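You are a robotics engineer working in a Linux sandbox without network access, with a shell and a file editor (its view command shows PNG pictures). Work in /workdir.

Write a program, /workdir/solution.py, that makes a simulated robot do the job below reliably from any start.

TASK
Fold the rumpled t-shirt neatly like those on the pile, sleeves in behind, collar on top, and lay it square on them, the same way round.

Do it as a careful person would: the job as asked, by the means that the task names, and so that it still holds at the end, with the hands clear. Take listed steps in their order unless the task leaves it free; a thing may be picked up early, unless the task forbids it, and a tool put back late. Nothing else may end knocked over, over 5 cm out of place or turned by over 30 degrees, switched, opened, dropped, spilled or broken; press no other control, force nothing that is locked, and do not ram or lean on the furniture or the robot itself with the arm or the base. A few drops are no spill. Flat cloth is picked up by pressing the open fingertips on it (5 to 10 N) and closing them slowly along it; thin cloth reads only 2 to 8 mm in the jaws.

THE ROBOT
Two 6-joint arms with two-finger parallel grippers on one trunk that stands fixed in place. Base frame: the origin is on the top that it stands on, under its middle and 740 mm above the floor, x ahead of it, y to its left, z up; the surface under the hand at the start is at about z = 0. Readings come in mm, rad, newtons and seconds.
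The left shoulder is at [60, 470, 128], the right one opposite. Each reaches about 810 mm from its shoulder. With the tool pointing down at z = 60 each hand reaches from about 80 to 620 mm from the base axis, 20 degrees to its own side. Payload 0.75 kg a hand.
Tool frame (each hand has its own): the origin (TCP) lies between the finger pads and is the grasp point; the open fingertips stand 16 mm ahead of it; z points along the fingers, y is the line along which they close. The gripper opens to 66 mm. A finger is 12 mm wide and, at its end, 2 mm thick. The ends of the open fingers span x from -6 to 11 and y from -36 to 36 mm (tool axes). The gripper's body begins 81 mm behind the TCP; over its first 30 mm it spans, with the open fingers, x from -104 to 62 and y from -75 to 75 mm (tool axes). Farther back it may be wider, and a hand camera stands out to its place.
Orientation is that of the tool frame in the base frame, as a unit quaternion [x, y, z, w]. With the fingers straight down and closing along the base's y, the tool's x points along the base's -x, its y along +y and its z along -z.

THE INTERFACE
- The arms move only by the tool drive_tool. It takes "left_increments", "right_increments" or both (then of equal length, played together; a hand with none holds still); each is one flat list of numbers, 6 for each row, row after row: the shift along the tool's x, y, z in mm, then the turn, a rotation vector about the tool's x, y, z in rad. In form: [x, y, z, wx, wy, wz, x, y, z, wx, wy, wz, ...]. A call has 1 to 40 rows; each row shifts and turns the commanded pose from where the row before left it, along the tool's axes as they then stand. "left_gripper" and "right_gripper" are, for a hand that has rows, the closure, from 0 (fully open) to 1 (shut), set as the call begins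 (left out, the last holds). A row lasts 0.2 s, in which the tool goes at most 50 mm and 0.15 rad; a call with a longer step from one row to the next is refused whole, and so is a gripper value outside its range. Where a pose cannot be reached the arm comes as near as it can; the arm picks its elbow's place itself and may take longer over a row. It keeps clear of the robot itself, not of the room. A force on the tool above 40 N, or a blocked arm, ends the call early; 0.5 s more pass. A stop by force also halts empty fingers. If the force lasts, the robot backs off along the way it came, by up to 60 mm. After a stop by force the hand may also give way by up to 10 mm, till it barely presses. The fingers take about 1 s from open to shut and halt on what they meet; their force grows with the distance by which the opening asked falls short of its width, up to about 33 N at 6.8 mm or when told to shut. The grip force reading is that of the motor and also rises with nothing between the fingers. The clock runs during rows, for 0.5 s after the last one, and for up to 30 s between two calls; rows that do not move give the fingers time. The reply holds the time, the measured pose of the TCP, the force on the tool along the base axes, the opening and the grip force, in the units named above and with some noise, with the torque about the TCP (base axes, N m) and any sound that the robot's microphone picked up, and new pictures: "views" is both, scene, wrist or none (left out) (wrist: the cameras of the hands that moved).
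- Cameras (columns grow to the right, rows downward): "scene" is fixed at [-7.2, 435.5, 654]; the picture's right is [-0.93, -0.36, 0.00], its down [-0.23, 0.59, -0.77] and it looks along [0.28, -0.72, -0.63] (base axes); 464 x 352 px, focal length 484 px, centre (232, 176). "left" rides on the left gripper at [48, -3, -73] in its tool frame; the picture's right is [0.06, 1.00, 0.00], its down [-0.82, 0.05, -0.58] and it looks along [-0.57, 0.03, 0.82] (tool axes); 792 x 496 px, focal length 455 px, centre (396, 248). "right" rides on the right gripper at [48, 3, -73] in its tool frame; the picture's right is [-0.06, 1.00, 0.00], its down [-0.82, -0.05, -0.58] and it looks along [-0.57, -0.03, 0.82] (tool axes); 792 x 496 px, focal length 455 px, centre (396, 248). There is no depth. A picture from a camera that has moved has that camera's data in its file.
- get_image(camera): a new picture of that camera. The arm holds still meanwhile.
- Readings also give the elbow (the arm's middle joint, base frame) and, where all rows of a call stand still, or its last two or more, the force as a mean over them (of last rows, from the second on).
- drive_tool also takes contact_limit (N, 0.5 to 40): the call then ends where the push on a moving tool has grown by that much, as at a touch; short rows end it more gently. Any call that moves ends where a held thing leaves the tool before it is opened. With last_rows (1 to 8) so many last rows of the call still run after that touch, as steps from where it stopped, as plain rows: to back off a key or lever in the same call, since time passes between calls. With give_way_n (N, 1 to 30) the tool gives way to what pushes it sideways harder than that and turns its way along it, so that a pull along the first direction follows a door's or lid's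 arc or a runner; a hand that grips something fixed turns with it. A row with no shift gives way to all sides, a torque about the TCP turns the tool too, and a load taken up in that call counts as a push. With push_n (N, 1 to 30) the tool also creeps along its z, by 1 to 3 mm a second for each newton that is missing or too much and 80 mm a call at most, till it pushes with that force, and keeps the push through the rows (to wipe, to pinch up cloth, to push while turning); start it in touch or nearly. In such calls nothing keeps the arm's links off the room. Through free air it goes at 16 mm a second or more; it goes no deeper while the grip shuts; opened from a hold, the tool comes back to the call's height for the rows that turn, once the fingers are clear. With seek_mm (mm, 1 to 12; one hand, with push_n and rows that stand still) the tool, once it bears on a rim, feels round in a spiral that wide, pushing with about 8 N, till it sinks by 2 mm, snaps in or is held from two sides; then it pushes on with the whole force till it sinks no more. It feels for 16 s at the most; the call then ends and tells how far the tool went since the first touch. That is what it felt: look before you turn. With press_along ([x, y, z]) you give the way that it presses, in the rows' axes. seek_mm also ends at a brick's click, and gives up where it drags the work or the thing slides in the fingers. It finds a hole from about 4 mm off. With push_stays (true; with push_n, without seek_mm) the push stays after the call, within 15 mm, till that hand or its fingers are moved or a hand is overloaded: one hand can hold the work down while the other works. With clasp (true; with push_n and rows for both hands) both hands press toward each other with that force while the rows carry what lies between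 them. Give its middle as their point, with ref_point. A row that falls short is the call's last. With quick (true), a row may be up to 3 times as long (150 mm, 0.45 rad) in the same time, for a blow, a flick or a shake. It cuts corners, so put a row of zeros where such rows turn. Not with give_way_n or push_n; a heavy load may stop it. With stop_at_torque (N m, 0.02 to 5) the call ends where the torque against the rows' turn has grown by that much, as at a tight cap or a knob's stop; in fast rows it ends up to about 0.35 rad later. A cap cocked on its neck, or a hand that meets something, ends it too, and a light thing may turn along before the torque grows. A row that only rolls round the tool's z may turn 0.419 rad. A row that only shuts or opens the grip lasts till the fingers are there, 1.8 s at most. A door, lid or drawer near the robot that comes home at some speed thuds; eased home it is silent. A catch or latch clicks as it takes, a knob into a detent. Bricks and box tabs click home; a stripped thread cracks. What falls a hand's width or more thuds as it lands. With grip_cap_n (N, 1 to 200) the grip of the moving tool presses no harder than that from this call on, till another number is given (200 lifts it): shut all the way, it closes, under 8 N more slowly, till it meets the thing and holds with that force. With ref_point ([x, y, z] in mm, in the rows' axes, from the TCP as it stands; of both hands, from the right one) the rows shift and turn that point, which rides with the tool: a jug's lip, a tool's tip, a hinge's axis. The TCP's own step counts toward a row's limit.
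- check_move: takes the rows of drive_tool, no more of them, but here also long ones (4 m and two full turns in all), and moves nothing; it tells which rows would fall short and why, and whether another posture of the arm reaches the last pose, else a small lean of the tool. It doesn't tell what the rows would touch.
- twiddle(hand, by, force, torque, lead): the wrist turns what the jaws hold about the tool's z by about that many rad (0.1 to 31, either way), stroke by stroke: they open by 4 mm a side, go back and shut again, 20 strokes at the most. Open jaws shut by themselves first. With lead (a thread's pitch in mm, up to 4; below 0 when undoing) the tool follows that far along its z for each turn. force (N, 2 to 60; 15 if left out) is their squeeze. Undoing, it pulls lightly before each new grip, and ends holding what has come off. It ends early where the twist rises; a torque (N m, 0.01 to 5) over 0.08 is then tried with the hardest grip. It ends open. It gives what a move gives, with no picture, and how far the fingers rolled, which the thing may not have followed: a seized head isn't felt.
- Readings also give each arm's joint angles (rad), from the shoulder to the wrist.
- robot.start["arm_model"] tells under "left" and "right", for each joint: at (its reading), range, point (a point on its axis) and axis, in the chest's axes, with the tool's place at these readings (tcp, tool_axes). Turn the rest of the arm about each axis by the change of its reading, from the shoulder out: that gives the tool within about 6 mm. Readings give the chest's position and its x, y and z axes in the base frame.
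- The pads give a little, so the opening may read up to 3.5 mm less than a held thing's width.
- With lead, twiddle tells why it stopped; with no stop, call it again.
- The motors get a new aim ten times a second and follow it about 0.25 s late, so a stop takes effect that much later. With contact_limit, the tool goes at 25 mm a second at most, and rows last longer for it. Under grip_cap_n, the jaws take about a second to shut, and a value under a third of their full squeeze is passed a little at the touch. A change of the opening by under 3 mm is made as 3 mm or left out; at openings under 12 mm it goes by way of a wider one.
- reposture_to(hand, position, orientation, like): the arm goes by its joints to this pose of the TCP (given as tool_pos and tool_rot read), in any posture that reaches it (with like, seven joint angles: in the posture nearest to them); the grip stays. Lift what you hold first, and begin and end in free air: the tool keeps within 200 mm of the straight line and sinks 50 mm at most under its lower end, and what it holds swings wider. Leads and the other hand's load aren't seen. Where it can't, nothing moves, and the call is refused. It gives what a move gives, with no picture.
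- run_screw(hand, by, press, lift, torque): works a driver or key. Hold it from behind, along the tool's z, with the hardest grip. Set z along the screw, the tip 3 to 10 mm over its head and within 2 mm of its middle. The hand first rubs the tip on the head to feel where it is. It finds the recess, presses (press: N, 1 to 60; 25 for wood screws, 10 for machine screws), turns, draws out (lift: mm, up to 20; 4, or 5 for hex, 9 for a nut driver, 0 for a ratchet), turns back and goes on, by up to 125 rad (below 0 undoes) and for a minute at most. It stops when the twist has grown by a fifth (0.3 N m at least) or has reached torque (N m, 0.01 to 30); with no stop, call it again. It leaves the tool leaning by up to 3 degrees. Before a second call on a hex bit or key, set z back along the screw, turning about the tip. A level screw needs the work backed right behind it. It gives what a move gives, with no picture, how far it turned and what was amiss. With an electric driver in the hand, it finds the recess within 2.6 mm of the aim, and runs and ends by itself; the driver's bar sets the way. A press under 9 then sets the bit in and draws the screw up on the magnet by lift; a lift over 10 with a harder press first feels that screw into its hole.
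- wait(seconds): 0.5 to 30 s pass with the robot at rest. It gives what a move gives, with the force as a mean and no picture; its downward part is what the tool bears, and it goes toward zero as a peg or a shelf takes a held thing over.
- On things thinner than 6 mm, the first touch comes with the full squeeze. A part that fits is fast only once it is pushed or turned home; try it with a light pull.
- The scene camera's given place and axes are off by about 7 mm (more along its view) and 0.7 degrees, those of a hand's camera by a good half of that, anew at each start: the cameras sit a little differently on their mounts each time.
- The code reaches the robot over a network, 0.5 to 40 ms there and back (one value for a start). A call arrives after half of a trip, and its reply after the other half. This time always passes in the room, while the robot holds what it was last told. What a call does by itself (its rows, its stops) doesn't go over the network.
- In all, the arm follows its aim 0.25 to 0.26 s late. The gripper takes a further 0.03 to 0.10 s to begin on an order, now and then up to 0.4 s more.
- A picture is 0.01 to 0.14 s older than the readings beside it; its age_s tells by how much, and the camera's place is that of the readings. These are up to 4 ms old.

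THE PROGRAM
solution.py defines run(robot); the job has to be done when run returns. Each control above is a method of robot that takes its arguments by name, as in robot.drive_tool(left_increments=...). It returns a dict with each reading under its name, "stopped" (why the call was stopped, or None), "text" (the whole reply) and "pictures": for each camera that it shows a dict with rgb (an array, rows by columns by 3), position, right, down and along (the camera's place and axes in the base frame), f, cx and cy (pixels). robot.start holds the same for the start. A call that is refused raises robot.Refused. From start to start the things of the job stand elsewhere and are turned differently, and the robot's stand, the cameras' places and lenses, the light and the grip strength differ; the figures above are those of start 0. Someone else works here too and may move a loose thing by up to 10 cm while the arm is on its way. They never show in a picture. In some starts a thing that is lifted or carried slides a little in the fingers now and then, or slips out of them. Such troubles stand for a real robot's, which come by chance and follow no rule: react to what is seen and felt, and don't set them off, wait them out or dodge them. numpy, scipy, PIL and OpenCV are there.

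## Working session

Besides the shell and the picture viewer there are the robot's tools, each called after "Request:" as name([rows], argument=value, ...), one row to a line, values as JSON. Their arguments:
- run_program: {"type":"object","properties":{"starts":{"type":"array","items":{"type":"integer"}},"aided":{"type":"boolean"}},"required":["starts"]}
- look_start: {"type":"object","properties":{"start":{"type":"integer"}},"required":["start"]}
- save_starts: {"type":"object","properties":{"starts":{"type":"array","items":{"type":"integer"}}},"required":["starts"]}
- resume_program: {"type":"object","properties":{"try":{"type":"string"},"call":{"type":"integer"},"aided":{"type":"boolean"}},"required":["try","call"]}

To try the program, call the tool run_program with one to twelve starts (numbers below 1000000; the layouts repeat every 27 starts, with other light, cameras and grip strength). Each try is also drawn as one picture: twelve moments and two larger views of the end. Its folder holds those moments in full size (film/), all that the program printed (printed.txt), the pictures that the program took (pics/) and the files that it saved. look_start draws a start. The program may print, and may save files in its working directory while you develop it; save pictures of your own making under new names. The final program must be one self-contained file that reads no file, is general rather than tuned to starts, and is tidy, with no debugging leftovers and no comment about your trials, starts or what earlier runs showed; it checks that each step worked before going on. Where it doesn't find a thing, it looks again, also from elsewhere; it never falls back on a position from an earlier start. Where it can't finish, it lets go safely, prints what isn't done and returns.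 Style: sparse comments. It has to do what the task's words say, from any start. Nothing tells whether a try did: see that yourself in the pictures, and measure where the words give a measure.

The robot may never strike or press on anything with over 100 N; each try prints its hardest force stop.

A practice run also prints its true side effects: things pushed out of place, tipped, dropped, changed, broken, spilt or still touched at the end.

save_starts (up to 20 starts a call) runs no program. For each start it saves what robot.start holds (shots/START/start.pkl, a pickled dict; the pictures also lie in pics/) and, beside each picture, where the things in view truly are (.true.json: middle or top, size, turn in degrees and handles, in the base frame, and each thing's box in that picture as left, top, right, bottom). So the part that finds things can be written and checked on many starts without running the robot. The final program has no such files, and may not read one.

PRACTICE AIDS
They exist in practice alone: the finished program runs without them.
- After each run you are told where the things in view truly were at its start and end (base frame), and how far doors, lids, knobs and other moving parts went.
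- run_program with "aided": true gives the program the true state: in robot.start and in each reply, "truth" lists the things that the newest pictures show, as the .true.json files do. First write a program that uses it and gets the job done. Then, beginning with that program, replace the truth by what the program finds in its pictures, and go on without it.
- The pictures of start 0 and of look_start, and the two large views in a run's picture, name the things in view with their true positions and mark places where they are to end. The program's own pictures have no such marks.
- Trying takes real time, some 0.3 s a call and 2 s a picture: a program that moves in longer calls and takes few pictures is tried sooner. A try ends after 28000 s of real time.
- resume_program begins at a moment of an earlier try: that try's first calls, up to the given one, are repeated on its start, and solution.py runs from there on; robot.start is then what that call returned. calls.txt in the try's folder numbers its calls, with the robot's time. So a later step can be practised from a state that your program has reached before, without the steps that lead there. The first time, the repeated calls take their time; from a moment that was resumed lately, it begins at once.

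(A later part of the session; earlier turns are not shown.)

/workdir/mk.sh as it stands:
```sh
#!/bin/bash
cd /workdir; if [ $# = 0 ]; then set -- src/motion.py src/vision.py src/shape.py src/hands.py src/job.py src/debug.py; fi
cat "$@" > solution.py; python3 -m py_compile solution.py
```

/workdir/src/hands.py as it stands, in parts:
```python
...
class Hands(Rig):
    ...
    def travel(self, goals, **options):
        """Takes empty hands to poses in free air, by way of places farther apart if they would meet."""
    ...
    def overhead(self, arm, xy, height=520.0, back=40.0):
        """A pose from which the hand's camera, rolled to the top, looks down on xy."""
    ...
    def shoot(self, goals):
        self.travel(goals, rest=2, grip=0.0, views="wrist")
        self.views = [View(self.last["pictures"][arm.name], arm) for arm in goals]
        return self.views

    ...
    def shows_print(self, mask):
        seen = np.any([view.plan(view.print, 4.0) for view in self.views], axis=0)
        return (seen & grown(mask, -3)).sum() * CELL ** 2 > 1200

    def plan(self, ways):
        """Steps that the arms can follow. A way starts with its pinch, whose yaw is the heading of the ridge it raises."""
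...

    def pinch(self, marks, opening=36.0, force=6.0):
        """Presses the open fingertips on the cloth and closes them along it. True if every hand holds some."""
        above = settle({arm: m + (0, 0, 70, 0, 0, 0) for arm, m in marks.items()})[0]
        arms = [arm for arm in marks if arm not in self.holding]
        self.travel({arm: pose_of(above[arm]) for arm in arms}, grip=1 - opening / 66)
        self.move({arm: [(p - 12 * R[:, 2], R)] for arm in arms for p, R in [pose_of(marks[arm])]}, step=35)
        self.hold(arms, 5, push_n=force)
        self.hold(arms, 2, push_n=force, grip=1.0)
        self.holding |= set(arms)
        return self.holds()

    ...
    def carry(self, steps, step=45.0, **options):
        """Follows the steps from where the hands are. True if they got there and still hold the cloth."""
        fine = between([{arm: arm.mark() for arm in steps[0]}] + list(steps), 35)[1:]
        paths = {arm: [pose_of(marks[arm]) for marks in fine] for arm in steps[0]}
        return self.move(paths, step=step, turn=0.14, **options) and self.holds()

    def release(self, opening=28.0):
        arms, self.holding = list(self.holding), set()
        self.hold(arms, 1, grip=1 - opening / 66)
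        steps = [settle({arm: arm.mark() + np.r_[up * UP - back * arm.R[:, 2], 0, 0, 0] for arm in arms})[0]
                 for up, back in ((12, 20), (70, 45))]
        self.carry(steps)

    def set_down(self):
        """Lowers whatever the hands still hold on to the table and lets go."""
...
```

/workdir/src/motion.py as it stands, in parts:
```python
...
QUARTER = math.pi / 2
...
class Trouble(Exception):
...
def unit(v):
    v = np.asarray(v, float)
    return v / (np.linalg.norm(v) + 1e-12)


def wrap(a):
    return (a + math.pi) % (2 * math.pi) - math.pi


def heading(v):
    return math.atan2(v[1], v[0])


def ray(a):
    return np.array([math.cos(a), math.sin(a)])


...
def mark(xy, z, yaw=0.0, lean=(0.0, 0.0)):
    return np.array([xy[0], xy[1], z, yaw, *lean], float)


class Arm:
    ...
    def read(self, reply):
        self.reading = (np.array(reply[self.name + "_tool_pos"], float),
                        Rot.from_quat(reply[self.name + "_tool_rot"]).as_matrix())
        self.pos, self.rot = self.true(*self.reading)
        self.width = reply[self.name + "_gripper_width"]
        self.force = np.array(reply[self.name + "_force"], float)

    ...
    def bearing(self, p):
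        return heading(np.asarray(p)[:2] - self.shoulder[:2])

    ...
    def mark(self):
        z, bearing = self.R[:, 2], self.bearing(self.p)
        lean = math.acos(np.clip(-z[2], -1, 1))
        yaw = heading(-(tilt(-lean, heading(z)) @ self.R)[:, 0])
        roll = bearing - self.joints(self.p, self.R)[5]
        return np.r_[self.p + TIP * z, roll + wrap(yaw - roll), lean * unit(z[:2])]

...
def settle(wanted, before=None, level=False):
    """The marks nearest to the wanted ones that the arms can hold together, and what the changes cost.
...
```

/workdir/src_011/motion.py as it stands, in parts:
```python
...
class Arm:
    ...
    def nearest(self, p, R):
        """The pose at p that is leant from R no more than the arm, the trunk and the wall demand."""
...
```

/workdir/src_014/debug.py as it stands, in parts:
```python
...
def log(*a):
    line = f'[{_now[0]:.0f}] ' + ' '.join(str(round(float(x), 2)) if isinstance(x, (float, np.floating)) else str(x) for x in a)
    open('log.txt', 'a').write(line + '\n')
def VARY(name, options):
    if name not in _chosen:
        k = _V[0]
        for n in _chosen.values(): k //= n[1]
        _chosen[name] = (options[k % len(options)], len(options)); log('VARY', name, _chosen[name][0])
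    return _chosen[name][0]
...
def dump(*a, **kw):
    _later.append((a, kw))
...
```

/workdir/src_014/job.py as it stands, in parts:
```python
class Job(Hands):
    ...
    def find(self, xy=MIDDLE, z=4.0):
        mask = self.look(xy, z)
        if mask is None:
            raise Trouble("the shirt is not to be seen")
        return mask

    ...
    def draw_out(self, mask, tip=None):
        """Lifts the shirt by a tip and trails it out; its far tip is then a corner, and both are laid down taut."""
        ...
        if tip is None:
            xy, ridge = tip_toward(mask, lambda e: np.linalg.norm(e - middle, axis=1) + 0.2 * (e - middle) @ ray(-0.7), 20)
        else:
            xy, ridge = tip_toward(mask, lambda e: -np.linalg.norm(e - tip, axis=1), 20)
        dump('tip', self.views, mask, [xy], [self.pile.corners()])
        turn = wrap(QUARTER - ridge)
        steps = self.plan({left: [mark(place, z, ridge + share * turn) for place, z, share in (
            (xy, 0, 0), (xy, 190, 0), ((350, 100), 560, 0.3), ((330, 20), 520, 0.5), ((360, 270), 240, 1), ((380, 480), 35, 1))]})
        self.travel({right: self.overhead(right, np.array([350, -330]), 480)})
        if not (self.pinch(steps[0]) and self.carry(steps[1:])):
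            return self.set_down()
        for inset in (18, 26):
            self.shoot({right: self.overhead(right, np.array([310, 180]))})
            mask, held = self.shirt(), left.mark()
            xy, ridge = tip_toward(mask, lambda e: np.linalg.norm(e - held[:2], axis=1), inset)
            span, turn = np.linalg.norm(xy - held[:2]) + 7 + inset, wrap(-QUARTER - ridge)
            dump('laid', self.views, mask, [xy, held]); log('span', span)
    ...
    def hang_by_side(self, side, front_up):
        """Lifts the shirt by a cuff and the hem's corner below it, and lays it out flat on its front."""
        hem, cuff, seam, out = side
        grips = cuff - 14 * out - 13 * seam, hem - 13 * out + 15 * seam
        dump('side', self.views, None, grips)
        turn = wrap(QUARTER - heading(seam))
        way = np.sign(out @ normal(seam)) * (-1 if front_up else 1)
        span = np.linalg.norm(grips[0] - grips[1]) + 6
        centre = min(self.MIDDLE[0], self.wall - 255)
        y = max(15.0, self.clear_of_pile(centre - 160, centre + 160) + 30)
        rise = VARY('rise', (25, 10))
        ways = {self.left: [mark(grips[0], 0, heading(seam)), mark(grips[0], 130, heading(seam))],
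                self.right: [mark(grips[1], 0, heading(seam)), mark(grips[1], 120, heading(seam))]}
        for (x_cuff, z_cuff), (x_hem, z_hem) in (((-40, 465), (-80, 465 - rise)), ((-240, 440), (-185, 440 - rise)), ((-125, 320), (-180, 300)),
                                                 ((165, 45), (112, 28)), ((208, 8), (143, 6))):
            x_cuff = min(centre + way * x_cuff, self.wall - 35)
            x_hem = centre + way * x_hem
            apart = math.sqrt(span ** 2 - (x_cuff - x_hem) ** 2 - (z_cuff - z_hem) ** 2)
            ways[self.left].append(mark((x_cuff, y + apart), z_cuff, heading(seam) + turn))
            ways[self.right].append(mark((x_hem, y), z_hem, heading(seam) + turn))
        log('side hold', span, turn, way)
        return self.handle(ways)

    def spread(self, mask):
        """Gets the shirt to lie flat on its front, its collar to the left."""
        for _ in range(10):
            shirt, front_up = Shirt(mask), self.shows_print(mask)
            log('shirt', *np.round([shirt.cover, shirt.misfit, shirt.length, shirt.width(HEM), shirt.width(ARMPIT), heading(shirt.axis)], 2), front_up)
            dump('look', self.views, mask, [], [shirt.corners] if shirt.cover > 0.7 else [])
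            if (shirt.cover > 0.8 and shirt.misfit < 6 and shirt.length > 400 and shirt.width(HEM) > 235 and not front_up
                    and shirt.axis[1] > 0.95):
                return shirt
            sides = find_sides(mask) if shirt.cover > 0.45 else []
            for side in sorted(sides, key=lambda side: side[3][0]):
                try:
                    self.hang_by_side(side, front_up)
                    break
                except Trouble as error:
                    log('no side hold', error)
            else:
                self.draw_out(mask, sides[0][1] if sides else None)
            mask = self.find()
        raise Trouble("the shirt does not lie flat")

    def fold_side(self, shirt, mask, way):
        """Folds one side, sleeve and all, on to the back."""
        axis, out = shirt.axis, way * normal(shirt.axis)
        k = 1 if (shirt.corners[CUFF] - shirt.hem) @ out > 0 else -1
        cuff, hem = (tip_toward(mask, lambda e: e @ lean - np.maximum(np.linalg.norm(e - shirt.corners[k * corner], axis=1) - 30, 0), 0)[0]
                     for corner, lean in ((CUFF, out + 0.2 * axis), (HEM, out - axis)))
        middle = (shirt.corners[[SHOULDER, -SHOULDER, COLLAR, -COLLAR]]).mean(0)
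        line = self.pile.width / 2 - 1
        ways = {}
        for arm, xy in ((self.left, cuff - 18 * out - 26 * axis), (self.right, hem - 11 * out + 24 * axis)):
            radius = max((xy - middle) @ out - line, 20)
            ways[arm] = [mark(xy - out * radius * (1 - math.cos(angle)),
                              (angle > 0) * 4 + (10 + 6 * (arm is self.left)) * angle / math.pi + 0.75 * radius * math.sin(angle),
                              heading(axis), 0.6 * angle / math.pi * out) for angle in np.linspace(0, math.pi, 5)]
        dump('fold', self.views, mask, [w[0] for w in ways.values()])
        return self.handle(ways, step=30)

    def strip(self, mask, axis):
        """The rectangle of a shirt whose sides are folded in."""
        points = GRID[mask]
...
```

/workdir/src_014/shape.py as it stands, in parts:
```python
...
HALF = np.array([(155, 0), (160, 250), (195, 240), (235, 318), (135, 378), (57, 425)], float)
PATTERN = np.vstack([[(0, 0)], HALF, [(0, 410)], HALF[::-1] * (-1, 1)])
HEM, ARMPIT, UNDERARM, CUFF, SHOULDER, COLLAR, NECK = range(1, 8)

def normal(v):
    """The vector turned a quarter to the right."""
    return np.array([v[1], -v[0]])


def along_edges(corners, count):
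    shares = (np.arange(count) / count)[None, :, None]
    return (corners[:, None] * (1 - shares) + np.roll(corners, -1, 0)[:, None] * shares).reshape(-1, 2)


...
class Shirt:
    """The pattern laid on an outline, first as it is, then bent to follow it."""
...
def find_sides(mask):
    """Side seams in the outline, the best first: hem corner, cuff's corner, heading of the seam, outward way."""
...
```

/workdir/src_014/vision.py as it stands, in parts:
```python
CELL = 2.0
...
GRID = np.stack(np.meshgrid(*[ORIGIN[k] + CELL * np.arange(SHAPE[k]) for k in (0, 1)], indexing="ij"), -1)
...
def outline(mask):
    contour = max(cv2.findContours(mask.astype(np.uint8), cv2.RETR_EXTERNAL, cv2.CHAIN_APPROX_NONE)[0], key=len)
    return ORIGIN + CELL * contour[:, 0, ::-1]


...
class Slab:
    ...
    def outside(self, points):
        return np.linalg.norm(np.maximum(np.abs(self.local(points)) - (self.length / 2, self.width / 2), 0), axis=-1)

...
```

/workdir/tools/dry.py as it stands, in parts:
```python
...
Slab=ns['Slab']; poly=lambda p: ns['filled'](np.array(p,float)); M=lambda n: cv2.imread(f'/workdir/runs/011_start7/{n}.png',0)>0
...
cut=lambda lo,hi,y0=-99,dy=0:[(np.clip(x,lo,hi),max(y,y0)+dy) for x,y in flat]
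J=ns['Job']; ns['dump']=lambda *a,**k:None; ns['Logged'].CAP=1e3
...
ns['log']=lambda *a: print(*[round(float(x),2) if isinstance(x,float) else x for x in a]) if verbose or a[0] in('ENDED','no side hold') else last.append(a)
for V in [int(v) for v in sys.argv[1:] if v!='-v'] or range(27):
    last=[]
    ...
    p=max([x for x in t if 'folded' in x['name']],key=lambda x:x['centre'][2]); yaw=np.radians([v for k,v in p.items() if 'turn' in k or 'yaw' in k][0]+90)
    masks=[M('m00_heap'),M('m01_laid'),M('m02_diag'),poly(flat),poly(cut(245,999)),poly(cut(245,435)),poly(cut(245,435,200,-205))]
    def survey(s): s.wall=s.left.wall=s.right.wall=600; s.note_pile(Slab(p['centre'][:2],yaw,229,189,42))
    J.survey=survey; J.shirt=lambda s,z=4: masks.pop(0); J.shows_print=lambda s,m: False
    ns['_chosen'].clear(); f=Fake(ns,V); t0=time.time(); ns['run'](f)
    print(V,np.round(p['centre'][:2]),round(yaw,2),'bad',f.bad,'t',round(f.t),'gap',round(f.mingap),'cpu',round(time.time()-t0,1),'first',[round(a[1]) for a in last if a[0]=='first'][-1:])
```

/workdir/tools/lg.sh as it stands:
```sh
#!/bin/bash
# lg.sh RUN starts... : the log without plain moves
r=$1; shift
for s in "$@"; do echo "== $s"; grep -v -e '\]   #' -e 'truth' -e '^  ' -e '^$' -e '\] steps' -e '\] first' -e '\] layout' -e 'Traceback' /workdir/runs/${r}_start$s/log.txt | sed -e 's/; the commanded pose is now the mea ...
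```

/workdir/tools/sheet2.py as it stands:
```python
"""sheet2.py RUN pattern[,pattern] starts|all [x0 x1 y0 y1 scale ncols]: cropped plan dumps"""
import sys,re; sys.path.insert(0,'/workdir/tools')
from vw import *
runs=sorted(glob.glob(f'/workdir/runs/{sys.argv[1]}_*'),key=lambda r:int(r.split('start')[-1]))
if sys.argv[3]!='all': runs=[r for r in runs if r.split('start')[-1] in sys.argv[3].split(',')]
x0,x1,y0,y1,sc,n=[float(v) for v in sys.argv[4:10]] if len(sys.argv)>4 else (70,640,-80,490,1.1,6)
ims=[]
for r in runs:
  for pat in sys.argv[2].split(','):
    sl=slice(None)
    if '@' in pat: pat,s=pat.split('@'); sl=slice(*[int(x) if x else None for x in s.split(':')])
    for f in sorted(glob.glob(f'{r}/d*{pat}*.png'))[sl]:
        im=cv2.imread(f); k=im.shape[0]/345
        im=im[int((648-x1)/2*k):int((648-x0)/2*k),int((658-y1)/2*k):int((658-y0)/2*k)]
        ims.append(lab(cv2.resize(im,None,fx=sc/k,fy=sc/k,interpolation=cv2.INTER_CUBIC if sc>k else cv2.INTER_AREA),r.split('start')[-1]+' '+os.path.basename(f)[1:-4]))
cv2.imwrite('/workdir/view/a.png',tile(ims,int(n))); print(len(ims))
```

```bash
cd /workdir && python3 - <<'E'
p='src/job.py'; s=open(p).read()
a=s.index("    def spread(self"); 
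head=s[:a]
head=head.replace("self.travel({right: self.overhead(right, np.array([350, -330]), 480)})","self.travel({right: self.overhead(right, np.array([350.0, -300.0]), 480)})")
head=head.replace("way = np.sign(out @ normal(seam)) * (-1 if front_up else 1)","way = np.sign(out @ normal(seam)) * (1 if front_up else -1)")
head=head.replace("lays it out flat on its front","lays it out flat on its back")
head=head.replace("span = np.linalg.norm(grips[0] - grips[1]) + 6","span = np.clip(np.linalg.norm(grips[0] - grips[1]) + 12, 285, 305)")
head=head.replace("rise = VARY('rise', (25, 10))","rise = 20")
tail='''    def spread(self, mask):
        """Gets the shirt to lie open on its back."""
        for _ in range(10):
            shirt, front_up = Shirt(mask), self.shows_print(mask)
            log('shirt', *np.round([shirt.cover, shirt.misfit, shirt.length, shirt.width(HEM), shirt.width(ARMPIT), heading(shirt.axis)], 2), front_up)
            dump('look', self.views, mask, [], [shirt.corners] if shirt.cover > 0.7 else [])
            if shirt.cover > 0.75 and shirt.misfit < 6 and shirt.width(HEM) > 235 and front_up and shirt.axis[1] > 0.8:
                return shirt
            sides = find_sides(mask) if shirt.cover > 0.45 else []
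            for side in sorted(sides, key=lambda side: side[3][0]):
                try:
                    self.hang_by_side(side, front_up)
                    break
                except Trouble as error:
                    log('no side hold', error)
            else:
                self.draw_out(mask, sides[0][1] if sides else None)
            mask = self.find()
        raise Trouble("the shirt does not lie flat")

    def strip_place(self):
        """Where the shirt is to lie once its sides are folded in."""
        strip = Slab((min(355.0, self.wall - 240), 0.0), 0.45, LENGTH, self.pile.width)
        while self.pile.outside(along_edges(strip.corners(), 12)).min() < 25 or strip.centre[1] < 90:
            strip.centre[1] += 5
        return strip

    def fold_sides(self, shirt):
        """Lifts the shirt along one side's fold, so that this side drops behind, and lays it back over its other side."""
        axis, corners, edge = shirt.axis, shirt.corners, outline(shirt.mask)
        strip, way = self.strip_place(), VARY('side', (1, -1))
        k = 1 if way * (corners[HEM] - shirt.hem) @ normal(axis) > 0 else -1
        half = strip.width / 2 + 1

        def on_edge(start, toward, distance):
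            xy = corners[k * start] + distance * unit(corners[toward] - corners[k * start])
            return edge[np.argmin(np.linalg.norm(edge - xy, axis=1))]

        shoulder = on_edge(COLLAR, k * SHOULDER, (half - HALF[-1, 0]) * 1.17) - 20 * axis
        hem = on_edge(HEM, -k * HEM, HALF[0, 0] - half) + 14 * axis
        span, over = VARY('span', (368, 382)), 12
        dump('line', self.views, shirt.mask, [shoulder, hem], [corners]); log('line', np.linalg.norm(shoulder - hem), strip.centre)
        start = heading(shoulder - hem)
        turn, middle = wrap(strip.yaw - start), (shoulder + hem) / 2
        inward = way * ray(strip.yaw + QUARTER)

        def over_strip(s):
            return strip.place(14 + (span - LENGTH) / 2) + (strip.width / 2 - s) * inward

        ways = {}
        for arm, xy, end in ((self.left, shoulder, 0.5), (self.right, hem, -0.5)):
            def held(centre, z, share=1.0, lean=0.0):
                return mark(centre + end * span * ray(start + share * turn), z, start + share * turn, lean * inward)

            lifted = middle - 60 * way * normal(axis)
            ways[arm] = [mark(xy, 0, start), mark(xy, 45, start), held(lifted, 250, 0), held(lifted, 345, 0.1),
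                         held((lifted + over_strip(165)) / 2, 345, 0.55), held(over_strip(165), 340), held(over_strip(135), 307),
                         held(over_strip(-over), 176 - over), held(over_strip(40), 138), held(over_strip(158), 26, 1, 0.5),
                         held(over_strip(176), 12, 1, 0.6)]
        steps = self.plan(ways)
        top = max(i for i, step in enumerate(steps) if step[self.left][2] > 335) + 1
        ok = self.pinch(steps[0]) and self.carry(steps[1:top], 40, views='scene') and self.carry(steps[top:], 28, views='scene')
        self.release() if ok else self.set_down()
        return strip

    def find_strip(self, mask, axis):
        """The rectangle of a shirt whose sides are folded in."""
        points = GRID[mask]
        for _ in range(3):
            along, across = points @ axis, points @ normal(axis)
            rows = np.array([(a, row.min(), row.max()) for a in np.linspace(along.min() + 30, along.max() - 55, 14)
                             for row in [across[np.abs(along - a) < 5]]])
            turned, axis = axis, unit(axis + np.polyfit(rows[:, 0], rows[:, 1:].mean(1), 1)[0] * normal(axis))
        middle, width = np.median(rows[:, 1:].mean(1)), np.median(rows[:, 2] - rows[:, 1]) + CELL
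        start = np.median([along[np.abs(across - middle - c) < 5].min() for c in np.linspace(-0.3, 0.3, 7) * width])
        end = np.percentile(along, 99.8)
        log('rows', np.round(rows[:, 2] - rows[:, 1]).astype(int).tolist())
        return Slab(turned * (start + end) / 2 + normal(turned) * middle, heading(turned), end - start, width)

    def stack(self, mask, strip):
        """Lifts the strip across its middle, so that its lower half drops behind, and lays it on the pile."""
        pile, local = self.pile, strip.local(GRID[mask])
        across_edge = VARY('mid', (0, 0, 1))
        fold = strip.length / 2 - pile.length - 2
        row = local[np.abs(local[:, 0] - fold) < 12, 1]
        inset = 12 if across_edge else 16
        sides = {self.left: np.percentile(row, 99.5) - inset, self.right: np.percentile(row, 0.5) + inset}
        grips = {arm: strip.place(fold, side) for arm, side in sides.items()}
        middle, turn = np.mean(list(grips.values()), axis=0), wrap(pile.yaw - strip.yaw)
        dump('strip', self.views, mask, list(grips.values()), [strip.corners()], z=10.0); log('strip', strip.length, strip.width, strip.yaw, turn)
        hang, ridge = pile.length - 14, strip.yaw + QUARTER * (1 - across_edge)
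        high = pile.top + hang + 25
        for first in np.arange(pile.length / 2 + 10, -20, -20):
            ways = {}
            for arm, xy in grips.items():
                aside = sides[arm] - np.mean(list(sides.values()))

                def held(along, z):
                    return mark(pile.place(along, aside), z, ridge + turn)

                ways[arm] = [mark(xy, 0, ridge), mark(xy, high, ridge), held(first, high),
                             held(min(first - 20, pile.length / 2 - 25), high - 50),
                             held(-0.32 * pile.length, pile.top + 45), held(8 - pile.length / 2, pile.top + 22)]
            try:
                steps = self.plan(ways)
                break
            except Trouble as error:
                log('first', first, error)
        else:
            raise Trouble("the pile is out of reach")
        log('steps', *[np.round(np.r_[s[self.left], s[self.right]], 1).tolist() for s in (steps[0], steps[-4], steps[-1])])
        top = max(i for i, step in enumerate(steps) if step[self.left][2] > high - 1) + 1
        ok = self.pinch(steps[0], 40) and self.carry(steps[1:top], 35, views='scene') and self.carry(steps[top:], 28, views='scene')
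        self.release(36) if ok else self.set_down()
        return ok

    def run(self):
        self.survey()
        shirt = self.spread(self.shirt())
        place = self.fold_sides(shirt)
        mask = self.find(place.centre, 8.0)
        self.stack(mask, self.find_strip(mask, ray(place.yaw)))
        self.shoot({self.right: self.overhead(self.right, self.pile.centre + [0, 20], 480), self.left: self.overhead(self.left, self.pile.centre + [40, 40], 450, 330)})
        dump('done', self.views[:1], None, [], [self.pile.corners()], z=58.0)
        log('pile', self.pile.centre, self.pile.yaw, self.pile.length, self.pile.width, self.pile.top)
'''
open(p,'w').write(head+tail)
p='src/shape.py'; s=open(p).read()
s=s.replace("HEM, ARMPIT, UNDERARM","LENGTH = HALF[-1, 1]\nHEM, ARMPIT, UNDERARM"); open(p,'w').write(s)
p='tools/dry.py'; s=open(p).read()
s=s.replace("masks=[M('m00_heap'),M('m01_laid'),M('m02_diag'),poly(flat),poly(cut(245,999)),poly(cut(245,435)),poly(cut(245,435,200,-205))]","masks=[M('m00_heap'),M('m01_laid'),M('m02_diag'),poly(flat),None]")
s=s.replace("J.shirt=lambda s,z=4: masks.pop(0); J.shows_print=lambda s,m: False","J.shirt=lambda s,z=4: (lambda m: poly(s.strip_place().corners()) if m is None else m)(masks.pop(0)); J.shows_print=lambda s,m: len(masks)<2")
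s=s.replace("or range(27)","or range(23)")
open(p,'w').write(s)
E
./mk.sh && time python3 tools/dry.py 2>&1 | cut -c1-200 | head -80
```

```text
0 [ 175. -274.] -0.12 bad 0 t 93 gap 10 cpu 1.7 first []
1 [ 188. -196.] 0.26 bad 0 t 87 gap 10 cpu 1.8 first []
2 [ 249. -203.] 0.4 bad 0 t 95 gap 10 cpu 1.7 first []
3 [ 217. -230.] -0.37 bad 0 t 90 gap 10 cpu 1.8 first []
4 [ 215. -231.] 0.37 bad 0 t 90 gap 10 cpu 1.7 first []
5 [ 281. -337.] 0.03 bad 0 t 93 gap 10 cpu 3.4 first [84]
6 [ 234. -166.] 0.51 bad 0 t 95 gap 10 cpu 1.7 first []
ENDED Traceback (most recent call last):
  File "<string>", line 1082, in run
  File "<string>", line 1016, in run
  File "<string>", line 1004, in stack
Trouble: the pile is out of reach

ended Trouble the pile is out of reach
7 [ 122. -178.] 0.12 bad 0 t 74 gap 10 cpu 2.9 first [-16]
8 [ 308. -294.] -0.51 bad 0 t 100 gap 10 cpu 4.8 first [44]
9 [ 144. -256.] -0.05 bad 0 t 96 gap 10 cpu 1.9 first []
10 [ 270. -272.] 0.33 bad 0 t 95 gap 10 cpu 1.9 first []
11 [ 295. -307.] 0.16 bad 0 t 89 gap 10 cpu 1.9 first []
12 [ 210. -279.] -0.19 bad 0 t 90 gap 10 cpu 1.8 first []
13 [ 227. -234.] -0.42 bad 0 t 91 gap 10 cpu 1.9 first []
14 [ 186. -212.] -0.44 bad 0 t 93 gap 10 cpu 1.8 first []
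15 [ 213. -181.] 0.37 bad 0 t 92 gap 10 cpu 1.9 first []
16 [ 177. -183.] 0.26 bad 0 t 96 gap 10 cpu 1.8 first []
17 [ 201. -214.] 0.26 bad 0 t 90 gap 10 cpu 1.9 first []
18 [ 246. -284.] -0.31 bad 0 t 92 gap 10 cpu 2.9 first [124]
19 [ 256. -220.] 0.02 bad 0 t 90 gap 10 cpu 1.9 first []
20 [ 254. -276.] 0.38 bad 0 t 94 gap 10 cpu 1.8 first []
21 [ 236. -271.] 0.28 bad 0 t 91 gap 10 cpu 1.9 first []
22 [ 234. -202.] -0.12 bad 0 t 94 gap 10 cpu 1.7 first []
real	0m48.997s
user	0m48.978s
sys	0m0.224s
```

```bash
cd /workdir && python3 tools/dry.py 7 -v 2>&1 | grep -v '#' | cut -c1-220 | head -30; python3 tools/dry.py 9 14 0 16 -v 2>&1 | grep steps | cut -c1-320
```

```text
layout 7
shirt 0.25 80.32 416.16 289.34 84.01 0.63 False
span 424.37
shirt 0.64 8.19 345.69 174.29 272.46 2.33 False
side hold 293.07 -1.03 1.0
shirt 1.01 0.61 426.49 309.85 320.66 1.57 True
VARY side -1
VARY span 382
line 368.01 [355. 135.]
rows [190, 190, 190, 190, 190, 190, 190, 190, 190, 190, 190, 190, 190, 190]
VARY mid 0
strip 426.31 191.75 0.45 -0.33
first 124.5 the left hand cannot get to [   7. -113.   64.] and the right hand cannot get to [  26. -269.   64.]
first 104.5 the left hand cannot get to [   7. -113.   64.] and the right hand cannot get to [  26. -269.   64.]
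first 84.5 the left hand cannot get to [   7. -113.   64.] and the right hand cannot get to [  26. -269.   64.]
first 64.5 the left hand cannot get to [   7. -113.   64.] and the right hand cannot get to [  26. -269.   64.]
first 44.5 the left hand cannot get to [   7. -113.   64.] and the right hand cannot get to [  26. -269.   64.]
first 24.5 the left hand cannot get to [   7. -113.   64.] and the right hand cannot get to [  26. -269.   64.]
first 4.5 the left hand cannot get to [   7. -113.   64.] and the right hand cannot get to [  26. -269.   64.]
first -15.5 the left hand cannot get to [   7. -113.   64.] and the right hand cannot get to [  26. -269.   64.]
ENDED Traceback (most recent call last):
  File "<string>", line 1082, in run
  File "<string>", line 1016, in run
  File "<string>", line 1004, in stack
Trouble: the pile is out of reach

ended Trouble the pile is out of reach
7 [ 122. -178.] 0.12 bad 0 t 74 gap 10 cpu 2.9 first []
steps [303.3, 156.3, 0.0, -2.7, -0.1, -0.1, 374.9, 8.5, 0.0, 3.6, 0.1, 0.1] [237.7, -178.7, 232.0, -3.2, 0.2, -0.7, 229.1, -342.7, 232.0, 3.1, 0.0, 0.0] [41.9, -168.4, 64.0, -3.2, -1.0, -0.4, 33.3, -332.4, 64.0, 3.1, -0.3, 0.0]
steps [305.0, 152.7, 0.0, 2.0, 0.0, 0.0, 373.1, 12.1, 0.0, -1.1, 0.0, 0.0] [300.1, -179.0, 232.0, 1.1, 0.3, -0.8, 234.1, -320.6, 232.0, -2.0, 0.0, 0.0] [122.5, -96.2, 64.0, 1.1, -0.4, -0.1, 56.5, -237.8, 64.0, -1.9, -0.3, 0.1]
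steps [305.0, 152.7, 0.0, 2.0, 0.0, 0.0, 373.1, 12.1, 0.0, -1.1, 0.0, 0.0] [273.4, -207.4, 232.0, 1.5, 0.3, -0.9, 254.3, -362.4, 232.0, -1.7, 0.0, 0.0] [78.8, -183.5, 64.0, 1.5, -0.7, -0.5, 59.8, -338.6, 64.0, -1.7, -0.3, -0.4]
steps [305.0, 192.7, 0.0, 2.0, 0.0, 0.0, 373.1, 52.1, 0.0, 2.0, -0.1, 0.2] [243.2, -84.4, 232.0, 1.7, 0.1, -0.4, 283.7, -235.3, 232.0, 1.8, -0.0, 0.0] [53.9, -135.1, 64.0, 1.8, -0.8, -0.3, 94.3, -286.0, 64.0, 1.8, -0.1, 0.0]
```

```bash
cd /workdir && python3 - <<'E'
p='src/job.py'; s=open(p).read()
a=s.index("        for first in np.arange(pile.length / 2 + 10"); b=s.index("        log('steps'")
s=s[:a]+'''        def held(along, z):
            return {arm: mark(pile.place(along, side - np.mean(list(sides.values()))), z, ridge + turn) for arm, side in sides.items()}

        first = self.nearest([held(pile.length / 2 + 10 - short, high) for short in range(0, 130, 15)])
        last = self.nearest([held(8 + short - pile.length / 2, pile.top + 22 + short) for short in range(0, 60, 8)])
        start, end = (pile.local(step[self.left][:2])[0] for step in (first, last))
        log('lay from', start, 'to', end)
        lay = [first, held(min(start - 20, pile.length / 2 - 25), high - 50), held(end + 33, last[self.left][2] + 23), last]
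        steps = self.plan({arm: [mark(xy, 0, ridge), mark(xy, high, ridge)] + [step[arm] for step in lay] for arm, xy in grips.items()})
'''+s[b:]
open(p,'w').write(s)
p='src/hands.py'; s=open(p).read()
s=s.replace('''    def pinch(self, marks''','''    def nearest(self, steps):
        """The first of the steps that the hands can reach, with their fingers either way round."""
        for step in steps:
            try:
                settle({arm: m + (0, 0, 0, wrap(2 * (m[3] - arm.bearing(m))) / 2 + arm.bearing(m) - m[3], 0, 0) for arm, m in step.items()})
                return step
            except Trouble as error:
                trouble = error
        raise trouble

    def pinch(self, marks''')
open(p,'w').write(s)
p='tools/dry.py'; s=open(p).read()
s=s.replace("'first',[round(a[1]) for a in last if a[0]=='first'][-1:]","[(round(a[1]),round(a[3])) for a in last if a[0]=='lay from']")
open(p,'w').write(s)
E
./mk.sh && time python3 tools/dry.py 0 1 2 3 4 5 6 7 8 9 10 11 18 2>&1 | cut -c1-200 | head -80
```

```text
0 [ 175. -274.] -0.12 bad 0 t 93 gap 10 cpu 1.8 [(124, -98)]
1 [ 188. -196.] 0.26 bad 0 t 87 gap 10 cpu 1.9 [(124, -106)]
2 [ 249. -203.] 0.4 bad 0 t 95 gap 10 cpu 1.8 [(125, -106)]
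3 [ 217. -230.] -0.37 bad 0 t 90 gap 10 cpu 2.0 [(125, -106)]
4 [ 215. -231.] 0.37 bad 0 t 90 gap 10 cpu 1.9 [(125, -106)]
5 [ 281. -337.] 0.03 bad 0 t 93 gap 10 cpu 2.1 [(64, -107)]
6 [ 234. -166.] 0.51 bad 0 t 95 gap 10 cpu 1.8 [(124, -106)]
7 [ 122. -178.] 0.12 bad 0 t 93 gap 8 cpu 2.0 [(124, -98)]
8 [ 308. -294.] -0.51 bad 0 t 100 gap 10 cpu 2.0 [(35, -106)]
9 [ 144. -256.] -0.05 bad 0 t 96 gap 10 cpu 2.0 [(124, -106)]
10 [ 270. -272.] 0.33 bad 0 t 95 gap 10 cpu 1.9 [(125, -106)]
11 [ 295. -307.] 0.16 bad 0 t 89 gap 10 cpu 2.0 [(124, -106)]
18 [ 246. -284.] -0.31 bad 0 t 89 gap 10 cpu 2.2 [(110, -106)]
real	0m25.686s
user	0m25.690s
sys	0m0.214s
```

Request:
run_program(starts=[0,1,2,3,4,6,7,9,10,11,13,19], aided=true)

```text
start 0: the program ran to its end; ended at 138 s after 48 calls; force stops 0; side effects: class tee is still touched; picture: runs/016_start0/film.png
truly, at the start (base frame, mm): orange t-shirt middle [238.0, -40.0, 26.0], its own corners (two of the hem, then the upper outer ends) [[253.0, -52.0, 1.0], [236.0, 13.0, 1.0], [225.0, 54.0, 5.0], [280.0, -130.0, 1.0]], the middle of its top edge [269.0, 70.0, 1.0], 24% lying open; folded orange t-shirt middle [175.0, -274.0, 31.0], turned -97.0 degrees; folded orange t-shirt middle [184.0, -289.0, 10.0], turned -100.0 degrees
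truly, at the end (base frame, mm): orange t-shirt middle [171.0, -278.0, 55.0], its own corners (two of the hem, then the upper outer ends) [[235.0, -185.0, 41.0], [218.0, -379.0, 38.0], [239.0, -324.0, 49.0], [259.0, -274.0, 42.0]], the middle of its top edge [272.0, -279.0, 45.0], 31% lying open; folded orange t-shirt middle [175.0, -274.0, 31.0], turned -97.0 degrees

start 1: the program ran to its end; ended at 251 s after 108 calls; force stops 0; side effects: none; picture: runs/016_start1/film.png
truly, at the start (base frame, mm): orange t-shirt middle [255.0, 135.0, 26.0], its own corners (two of the hem, then the upper outer ends) [[274.0, 131.0, 1.0], [232.0, 183.0, 1.0], [205.0, 216.0, 5.0], [331.0, 72.0, 1.0]], the middle of its top edge [239.0, 249.0, 1.0], 24% lying open; folded orange t-shirt middle [188.0, -196.0, 31.0], turned -75.0 degrees; folded orange t-shirt middle [202.0, -195.0, 10.0], turned -78.0 degrees
truly, at the end (base frame, mm): orange t-shirt middle [377.0, 205.0, 8.0], its own corners (two of the hem, then the upper outer ends) [[276.0, 365.0, 3.0], [241.0, 101.0, 2.0], [429.0, -45.0, 10.0], [471.0, 441.0, 2.0]], the middle of its top edge [537.0, 193.0, 2.0], 72% lying open; folded orange t-shirt middle [202.0, -195.0, 10.0], turned -78.0 degrees; folded orange t-shirt middle [188.0, -196.0, 31.0], turned -75.0 degrees
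ended TimeUp

start 2: the program ran to its end; ended at 255 s after 95 calls; force stops 0; side effects: class tee is still touched; picture: runs/016_start2/film.png
truly, at the start (base frame, mm): orange t-shirt middle [234.0, 22.0, 26.0], its own corners (two of the hem, then the upper outer ends) [[249.0, 9.0, 1.0], [236.0, 75.0, 1.0], [228.0, 116.0, 5.0], [271.0, -69.0, 1.0]], the middle of its top edge [273.0, 130.0, 1.0], 24% lying open; folded orange t-shirt middle [249.0, -203.0, 31.0], turned -67.0 degrees; folded orange t-shirt middle [262.0, -207.0, 10.0], turned -69.0 degrees
truly, at the end (base frame, mm): orange t-shirt middle [373.0, 93.0, 11.0], its own corners (two of the hem, then the upper outer ends) [[185.0, 9.0, 2.0], [199.0, 1.0, 5.0], [453.0, 154.0, 11.0], [444.0, 89.0, 1.0]], the middle of its top edge [544.0, 166.0, 2.0], 44% lying open; folded orange t-shirt middle [262.0, -208.0, 10.0], turned -69.0 degrees; folded orange t-shirt middle [250.0, -209.0, 31.0], turned -68.0 degrees
ended TimeUp

start 3: the program ran to its end; ended at 120 s after 46 calls; force stops 0; side effects: none; picture: runs/016_start3/film.png
truly, at the start (base frame, mm): orange t-shirt middle [169.0, 112.0, 26.0], its own corners (two of the hem, then the upper outer ends) [[187.0, 109.0, 1.0], [141.0, 158.0, 1.0], [112.0, 188.0, 5.0], [250.0, 55.0, 1.0]], the middle of its top edge [143.0, 224.0, 1.0], 24% lying open; folded orange t-shirt middle [217.0, -230.0, 31.0], turned -111.0 degrees; folded orange t-shirt middle [223.0, -238.0, 10.0], turned -114.0 degrees
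truly, at the end (base frame, mm): orange t-shirt middle [361.0, 117.0, 10.0], its own corners (two of the hem, then the upper outer ends) [[156.0, 31.0, 2.0], [210.0, -5.0, 2.0], [418.0, 194.0, 1.0], [478.0, 116.0, 14.0]], the middle of its top edge [531.0, 177.0, 3.0], 43% lying open

start 4: the program ran to its end; ended at 121 s after 48 calls; force stops 0; side effects: none; picture: runs/016_start4/film.png
truly, at the start (base frame, mm): orange t-shirt middle [295.0, 59.0, 26.0], its own corners (two of the hem, then the upper outer ends) [[313.0, 56.0, 1.0], [270.0, 107.0, 1.0], [243.0, 139.0, 5.0], [372.0, -2.0, 1.0]], the middle of its top edge [275.0, 173.0, 1.0], 24% lying open; folded orange t-shirt middle [215.0, -231.0, 31.0], turned -69.0 degrees; folded orange t-shirt middle [228.0, -233.0, 10.0], turned -72.0 degrees
truly, at the end (base frame, mm): orange t-shirt middle [223.0, -213.0, 54.0], its own corners (two of the hem, then the upper outer ends) [[247.0, -111.0, 24.0], [275.0, -308.0, 52.0], [297.0, -225.0, 53.0], [323.0, -147.0, 27.0]], the middle of its top edge [325.0, -167.0, 37.0], 34% lying open

start 6: the program ran to its end; ended at 129 s after 48 calls; force stops 0; side effects: none; picture: runs/016_start6/film.png
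truly, at the start (base frame, mm): orange t-shirt middle [178.0, 59.0, 26.0], its own corners (two of the hem, then the upper outer ends) [[195.0, 51.0, 1.0], [166.0, 112.0, 1.0], [148.0, 149.0, 5.0], [237.0, -20.0, 1.0]], the middle of its top edge [188.0, 174.0, 1.0], 24% lying open; folded orange t-shirt middle [234.0, -166.0, 31.0], turned -61.0 degrees; folded orange t-shirt middle [246.0, -171.0, 10.0], turned -63.0 degrees
truly, at the end (base frame, mm): orange t-shirt middle [238.0, -158.0, 52.0], its own corners (two of the hem, then the upper outer ends) [[246.0, -47.0, 4.0], [280.0, -244.0, 44.0], [340.0, -247.0, 10.0], [349.0, -195.0, 48.0]], the middle of its top edge [288.0, -40.0, 31.0], 34% lying open

start 7: the program ran to its end; ended at 254 s after 110 calls; force stops 0; side effects: class tee is still touched; picture: runs/016_start7/film.png
truly, at the start (base frame, mm): orange t-shirt middle [254.0, 144.0, 26.0], its own corners (two of the hem, then the upper outer ends) [[272.0, 139.0, 1.0], [235.0, 194.0, 1.0], [212.0, 229.0, 5.0], [324.0, 74.0, 1.0]], the middle of its top edge [248.0, 259.0, 1.0], 24% lying open; folded orange t-shirt middle [122.0, -178.0, 31.0], turned -83.0 degrees; folded orange t-shirt middle [135.0, -180.0, 10.0], turned -85.0 degrees
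truly, at the end (base frame, mm): orange t-shirt middle [383.0, 173.0, 11.0], its own corners (two of the hem, then the upper outer ends) [[407.0, -65.0, 9.0], [302.0, 155.0, 2.0], [468.0, 429.0, 2.0], [218.0, 35.0, 4.0]], the middle of its top edge [380.0, 194.0, 24.0], 47% lying open; folded orange t-shirt middle [135.0, -180.0, 10.0], turned -85.0 degrees; folded orange t-shirt middle [122.0, -178.0, 31.0], turned -83.0 degrees
ended TimeUp

start 9: the program ran to its end; ended at 253 s after 94 calls; force stops 0; side effects: class tee is still touched; picture: runs/016_start9/film.png
truly, at the start (base frame, mm): orange t-shirt middle [248.0, -20.0, 26.0], its own corners (two of the hem, then the upper outer ends) [[265.0, -29.0, 1.0], [239.0, 33.0, 1.0], [222.0, 72.0, 5.0], [303.0, -102.0, 1.0]], the middle of its top edge [264.0, 94.0, 1.0], 24% lying open; folded orange t-shirt middle [144.0, -256.0, 31.0], turned -93.0 degrees
truly, at the end (base frame, mm): orange t-shirt middle [338.0, 198.0, 6.0], its own corners (two of the hem, then the upper outer ends) [[198.0, 0.0, 7.0], [391.0, 90.0, 2.0], [421.0, 233.0, 1.0], [141.0, 344.0, 5.0]], the middle of its top edge [367.0, 383.0, 2.0], 77% lying open; folded orange t-shirt middle [144.0, -256.0, 31.0], turned -93.0 degrees; folded orange t-shirt middle [154.0, -267.0, 10.0], turned -96.0 degrees
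ended TimeUp

start 10: the program ran to its end; ended at 145 s after 55 calls; force stops 0; side effects: none; picture: runs/016_start10/film.png
truly, at the start (base frame, mm): orange t-shirt middle [263.0, 116.0, 26.0], its own corners (two of the hem, then the upper outer ends) [[280.0, 109.0, 1.0], [248.0, 167.0, 1.0], [227.0, 204.0, 5.0], [327.0, 40.0, 1.0]], the middle of its top edge [266.0, 231.0, 1.0], 24% lying open; folded orange t-shirt middle [270.0, -272.0, 31.0], turned -71.0 degrees; folded orange t-shirt middle [283.0, -273.0, 10.0], turned -74.0 degrees
truly, at the end (base frame, mm): orange t-shirt middle [267.0, -285.0, 55.0], its own corners (two of the hem, then the upper outer ends) [[300.0, -175.0, 43.0], [284.0, -353.0, 54.0], [378.0, -298.0, 43.0], [362.0, -248.0, 43.0]], the middle of its top edge [379.0, -243.0, 42.0], 31% lying open

start 11: the program ran to its end; ended at 130 s after 46 calls; force stops 0; side effects: none; picture: runs/016_start11/film.png
truly, at the start (base frame, mm): orange t-shirt middle [241.0, -20.0, 26.0], its own corners (two of the hem, then the upper outer ends) [[255.0, -32.0, 1.0], [244.0, 34.0, 1.0], [237.0, 75.0, 5.0], [276.0, -112.0, 1.0]], the middle of its top edge [283.0, 88.0, 1.0], 24% lying open; folded orange t-shirt middle [295.0, -307.0, 31.0], turned -81.0 degrees
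truly, at the end (base frame, mm): orange t-shirt middle [263.0, -308.0, 35.0], its own corners (two of the hem, then the upper outer ends) [[365.0, -335.0, 53.0], [187.0, -510.0, 1.0], [432.0, -349.0, 37.0], [225.0, -102.0, 10.0]], the middle of its top edge [271.0, -170.0, 7.0], 47% lying open

start 13: the program ran to its end; ended at 170 s after 56 calls; force stops 0; side effects: none; picture: runs/016_start13/film.png
truly, at the start (base frame, mm): orange t-shirt middle [242.0, 137.0, 26.0], its own corners (two of the hem, then the upper outer ends) [[256.0, 124.0, 1.0], [248.0, 191.0, 1.0], [242.0, 232.0, 5.0], [273.0, 43.0, 1.0]], the middle of its top edge [288.0, 243.0, 1.0], 24% lying open; folded orange t-shirt middle [227.0, -234.0, 31.0], turned -114.0 degrees; folded orange t-shirt middle [232.0, -240.0, 10.0], turned -117.0 degrees
truly, at the end (base frame, mm): orange t-shirt middle [220.0, -258.0, 57.0], its own corners (two of the hem, then the upper outer ends) [[302.0, -166.0, 39.0], [235.0, -327.0, 44.0], [300.0, -299.0, 43.0], [278.0, -304.0, 56.0]], the middle of its top edge [300.0, -316.0, 53.0], 28% lying open; folded orange t-shirt middle [227.0, -234.0, 31.0], turned -114.0 degrees

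start 19: the program ran to its end; ended at 160 s after 54 calls; force stops 0; side effects: none; picture: runs/016_start19/film.png
truly, at the start (base frame, mm): orange t-shirt middle [171.0, 176.0, 26.0], its own corners (two of the hem, then the upper outer ends) [[188.0, 167.0, 1.0], [162.0, 229.0, 1.0], [145.0, 267.0, 5.0], [227.0, 94.0, 1.0]], the middle of its top edge [186.0, 290.0, 1.0], 24% lying open; folded orange t-shirt middle [256.0, -220.0, 31.0], turned -89.0 degrees; folded orange t-shirt middle [267.0, -228.0, 10.0], turned -92.0 degrees
truly, at the end (base frame, mm): orange t-shirt middle [408.0, -88.0, 26.0], its own corners (two of the hem, then the upper outer ends) [[371.0, -136.0, 75.0], [322.0, 62.0, 11.0], [395.0, -139.0, 67.0], [363.0, -59.0, 1.0]], the middle of its top edge [531.0, -149.0, 2.0], 32% lying open
```

```bash
cd /workdir && W=150 tools/lg.sh 016 0 3 4 6 10 11 13 19 | grep -v '\] pile' ; python3 tools/sheet2.py 016 line,strip,done 0,3,4,6,10,11,13,19 20 640 -440 490 0.62 6
```

```text
== 0
[14] shirt 0.25 95.45 424.31 309.83 316.76 0.35 False
[41] span 432.91
[60] shirt 0.61 5.67 336.53 177.58 262.47 2.27 False
[60] side hold 285.0 -0.95 1.0
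[60] gap 10.8 1 1
[87] shirt 0.91 5.44 394.19 295.83 315.96 1.73 True
[87] VARY side 1
[87] VARY span 368
[87] line 351.8 [355.  90.]
[116] rows [139, 175, 174, 168, 162, 158, 154, 153, 154, 166, 177, 151, 148, 151]
[116] VARY mid 0
[116] strip 421.03 158.17 0.43 -0.54
[116] lay from 120.5 to -102.5
== 3
[15] shirt 0.25 72.49 409.59 285.16 192.14 0.93 False
[35] span 427.88
[58] shirt 0.64 5.04 352.18 164.81 278.28 2.34 False
[58] side hold 285.0 -1.05 1.0
[80] shirt 0.88 2.16 397.77 248.09 299.96 1.74 True
[80] VARY side -1
[80] VARY span 382
[80] line 328.43 [346.  90.]
[106] rows [162, 152, 151, 152, 155, 153, 154, 152, 152, 147, 89, 150, 150, 147]
[106] VARY mid 0
[106] strip 438.36 154.03 0.45 -0.84
[106] lay from 119.7 to -101.7
== 4
[14] shirt 0.25 82.61 415.23 293.43 128.64 0.74 False
[34] span 423.63
[52] shirt 0.62 49.64 424.31 309.32 318.66 2.46 False
[52] side hold 285.0 -0.96 1.0
[78] shirt 0.88 4.34 379.0 302.06 303.82 1.58 True
[78] VARY side 1
[78] VARY span 368
[78] line 364.03 [355.  90.]
[103] rows [137, 169, 185, 176, 166, 160, 156, 164, 172, 177, 178, 138, 133, 133]
[103] VARY mid 0
[103] strip 429.2 167.17 0.4 -0.02
[103] lay from 103.9 to -100.9
== 6
[15] shirt 0.25 81.83 418.59 297.84 180.33 0.87 False
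[39] span 437.79
[56] shirt 0.57 9.27 358.41 92.71 201.25 2.25 False
[56] side hold 285.0 -0.92 1.0
[78] shirt 0.84 2.26 349.82 303.53 319.68 1.58 True
[78] VARY side 1
[78] VARY span 382
[78] line 328.02 [355. 130.]
[108] rows [137, 182, 182, 178, 175, 173, 175, 174, 183, 184, 180, 176, 175, 164]
[108] VARY mid 0
[108] strip 426.03 177.51 0.33 0.19
[108] lay from 119.0 to -101.0
== 10
[15] shirt 0.25 104.03 424.87 309.92 319.21 0.76 False
[35] span 419.69
[52] shirt 0.64 41.51 424.25 299.36 301.03 -2.27 False
[52] side hold 285.0 -1.01 1.0
[67] shirt 0.65 40.93 422.99 303.42 307.69 -2.22 False
[67] side hold 296.12 -1.06 1.0
[91] shirt 0.91 4.22 406.69 256.22 327.59 1.85 True
[91] VARY side 1
[91] VARY span 382
[91] line 373.68 [355.  90.]
[120] rows [179, 177, 172, 162, 156, 152, 147, 143, 162, 174, 189, 159, 132, 132]
[120] VARY mid 1
[120] strip 434.28 162.56 0.36 -0.01
[120] lay from 118.5 to -100.5
== 11
[14] shirt 0.25 68.72 430.22 248.44 165.42 0.37 False
[35] span 426.04
[58] shirt 0.62 5.07 346.02 183.01 257.55 2.28 False
[58] side hold 285.0 -0.92 1.0
[80] shirt 0.92 3.13 402.76 288.83 320.13 1.77 True
[80] VARY side -1
[80] VARY span 382
[80] line 340.05 [355.  90.]
[104] rows [90, 147, 209, 300, 362, 404, 440, 417, 389, 350, 309, 254, 226, 206]
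[104] VARY mid 1
[104] strip 426.69 306.61 0.93 -0.76
[104] lay from 119.0 to -101.0
== 13
[15] shirt 0.25 88.23 438.92 225.54 201.53 0.44 False
[40] span 414.62
[63] shirt 0.63 5.41 335.34 160.83 275.19 2.35 False
[63] side hold 285.0 -1.06 1.0
[89] shirt 0.89 2.32 416.54 225.93 313.31 1.73 True
[89] side hold 285.0 -0.27 -1.0
[120] shirt 1.01 2.3 424.61 296.27 323.64 1.53 True
[120] VARY side -1
[120] VARY span 368
[120] line 376.08 [355.  90.]
[147] rows [134, 141, 135, 142, 142, 138, 135, 134, 139, 91, 109, 173, 166, 156]
[147] VARY mid 0
[147] strip 422.1 140.34 0.49 -0.89
[147] lay from 118.0 to -100.0
== 19
[15] shirt 0.24 90.68 425.24 309.83 317.46 0.76 False
[40] span 411.72
[63] shirt 0.62 5.75 375.98 101.43 269.03 2.2 False
[63] side hold 285.0 -1.01 1.0
[82] shirt 0.63 38.9 401.86 286.39 297.96 2.46 False
[82] side hold 292.9 -1.06 1.0
[109] shirt 0.93 1.74 420.09 247.6 332.48 1.72 True
[109] VARY side -1
[109] VARY span 382
[109] line 371.3 [355.  90.]
[129] rows [86, 160, 310, 361, 406, 437, 426, 408, 382, 357, 314, 270, 224, 195]
[129] VARY mid 0
[129] strip 410.92 337.41 0.83 -0.75
[129] lay from 117.5 to -91.5
24
```

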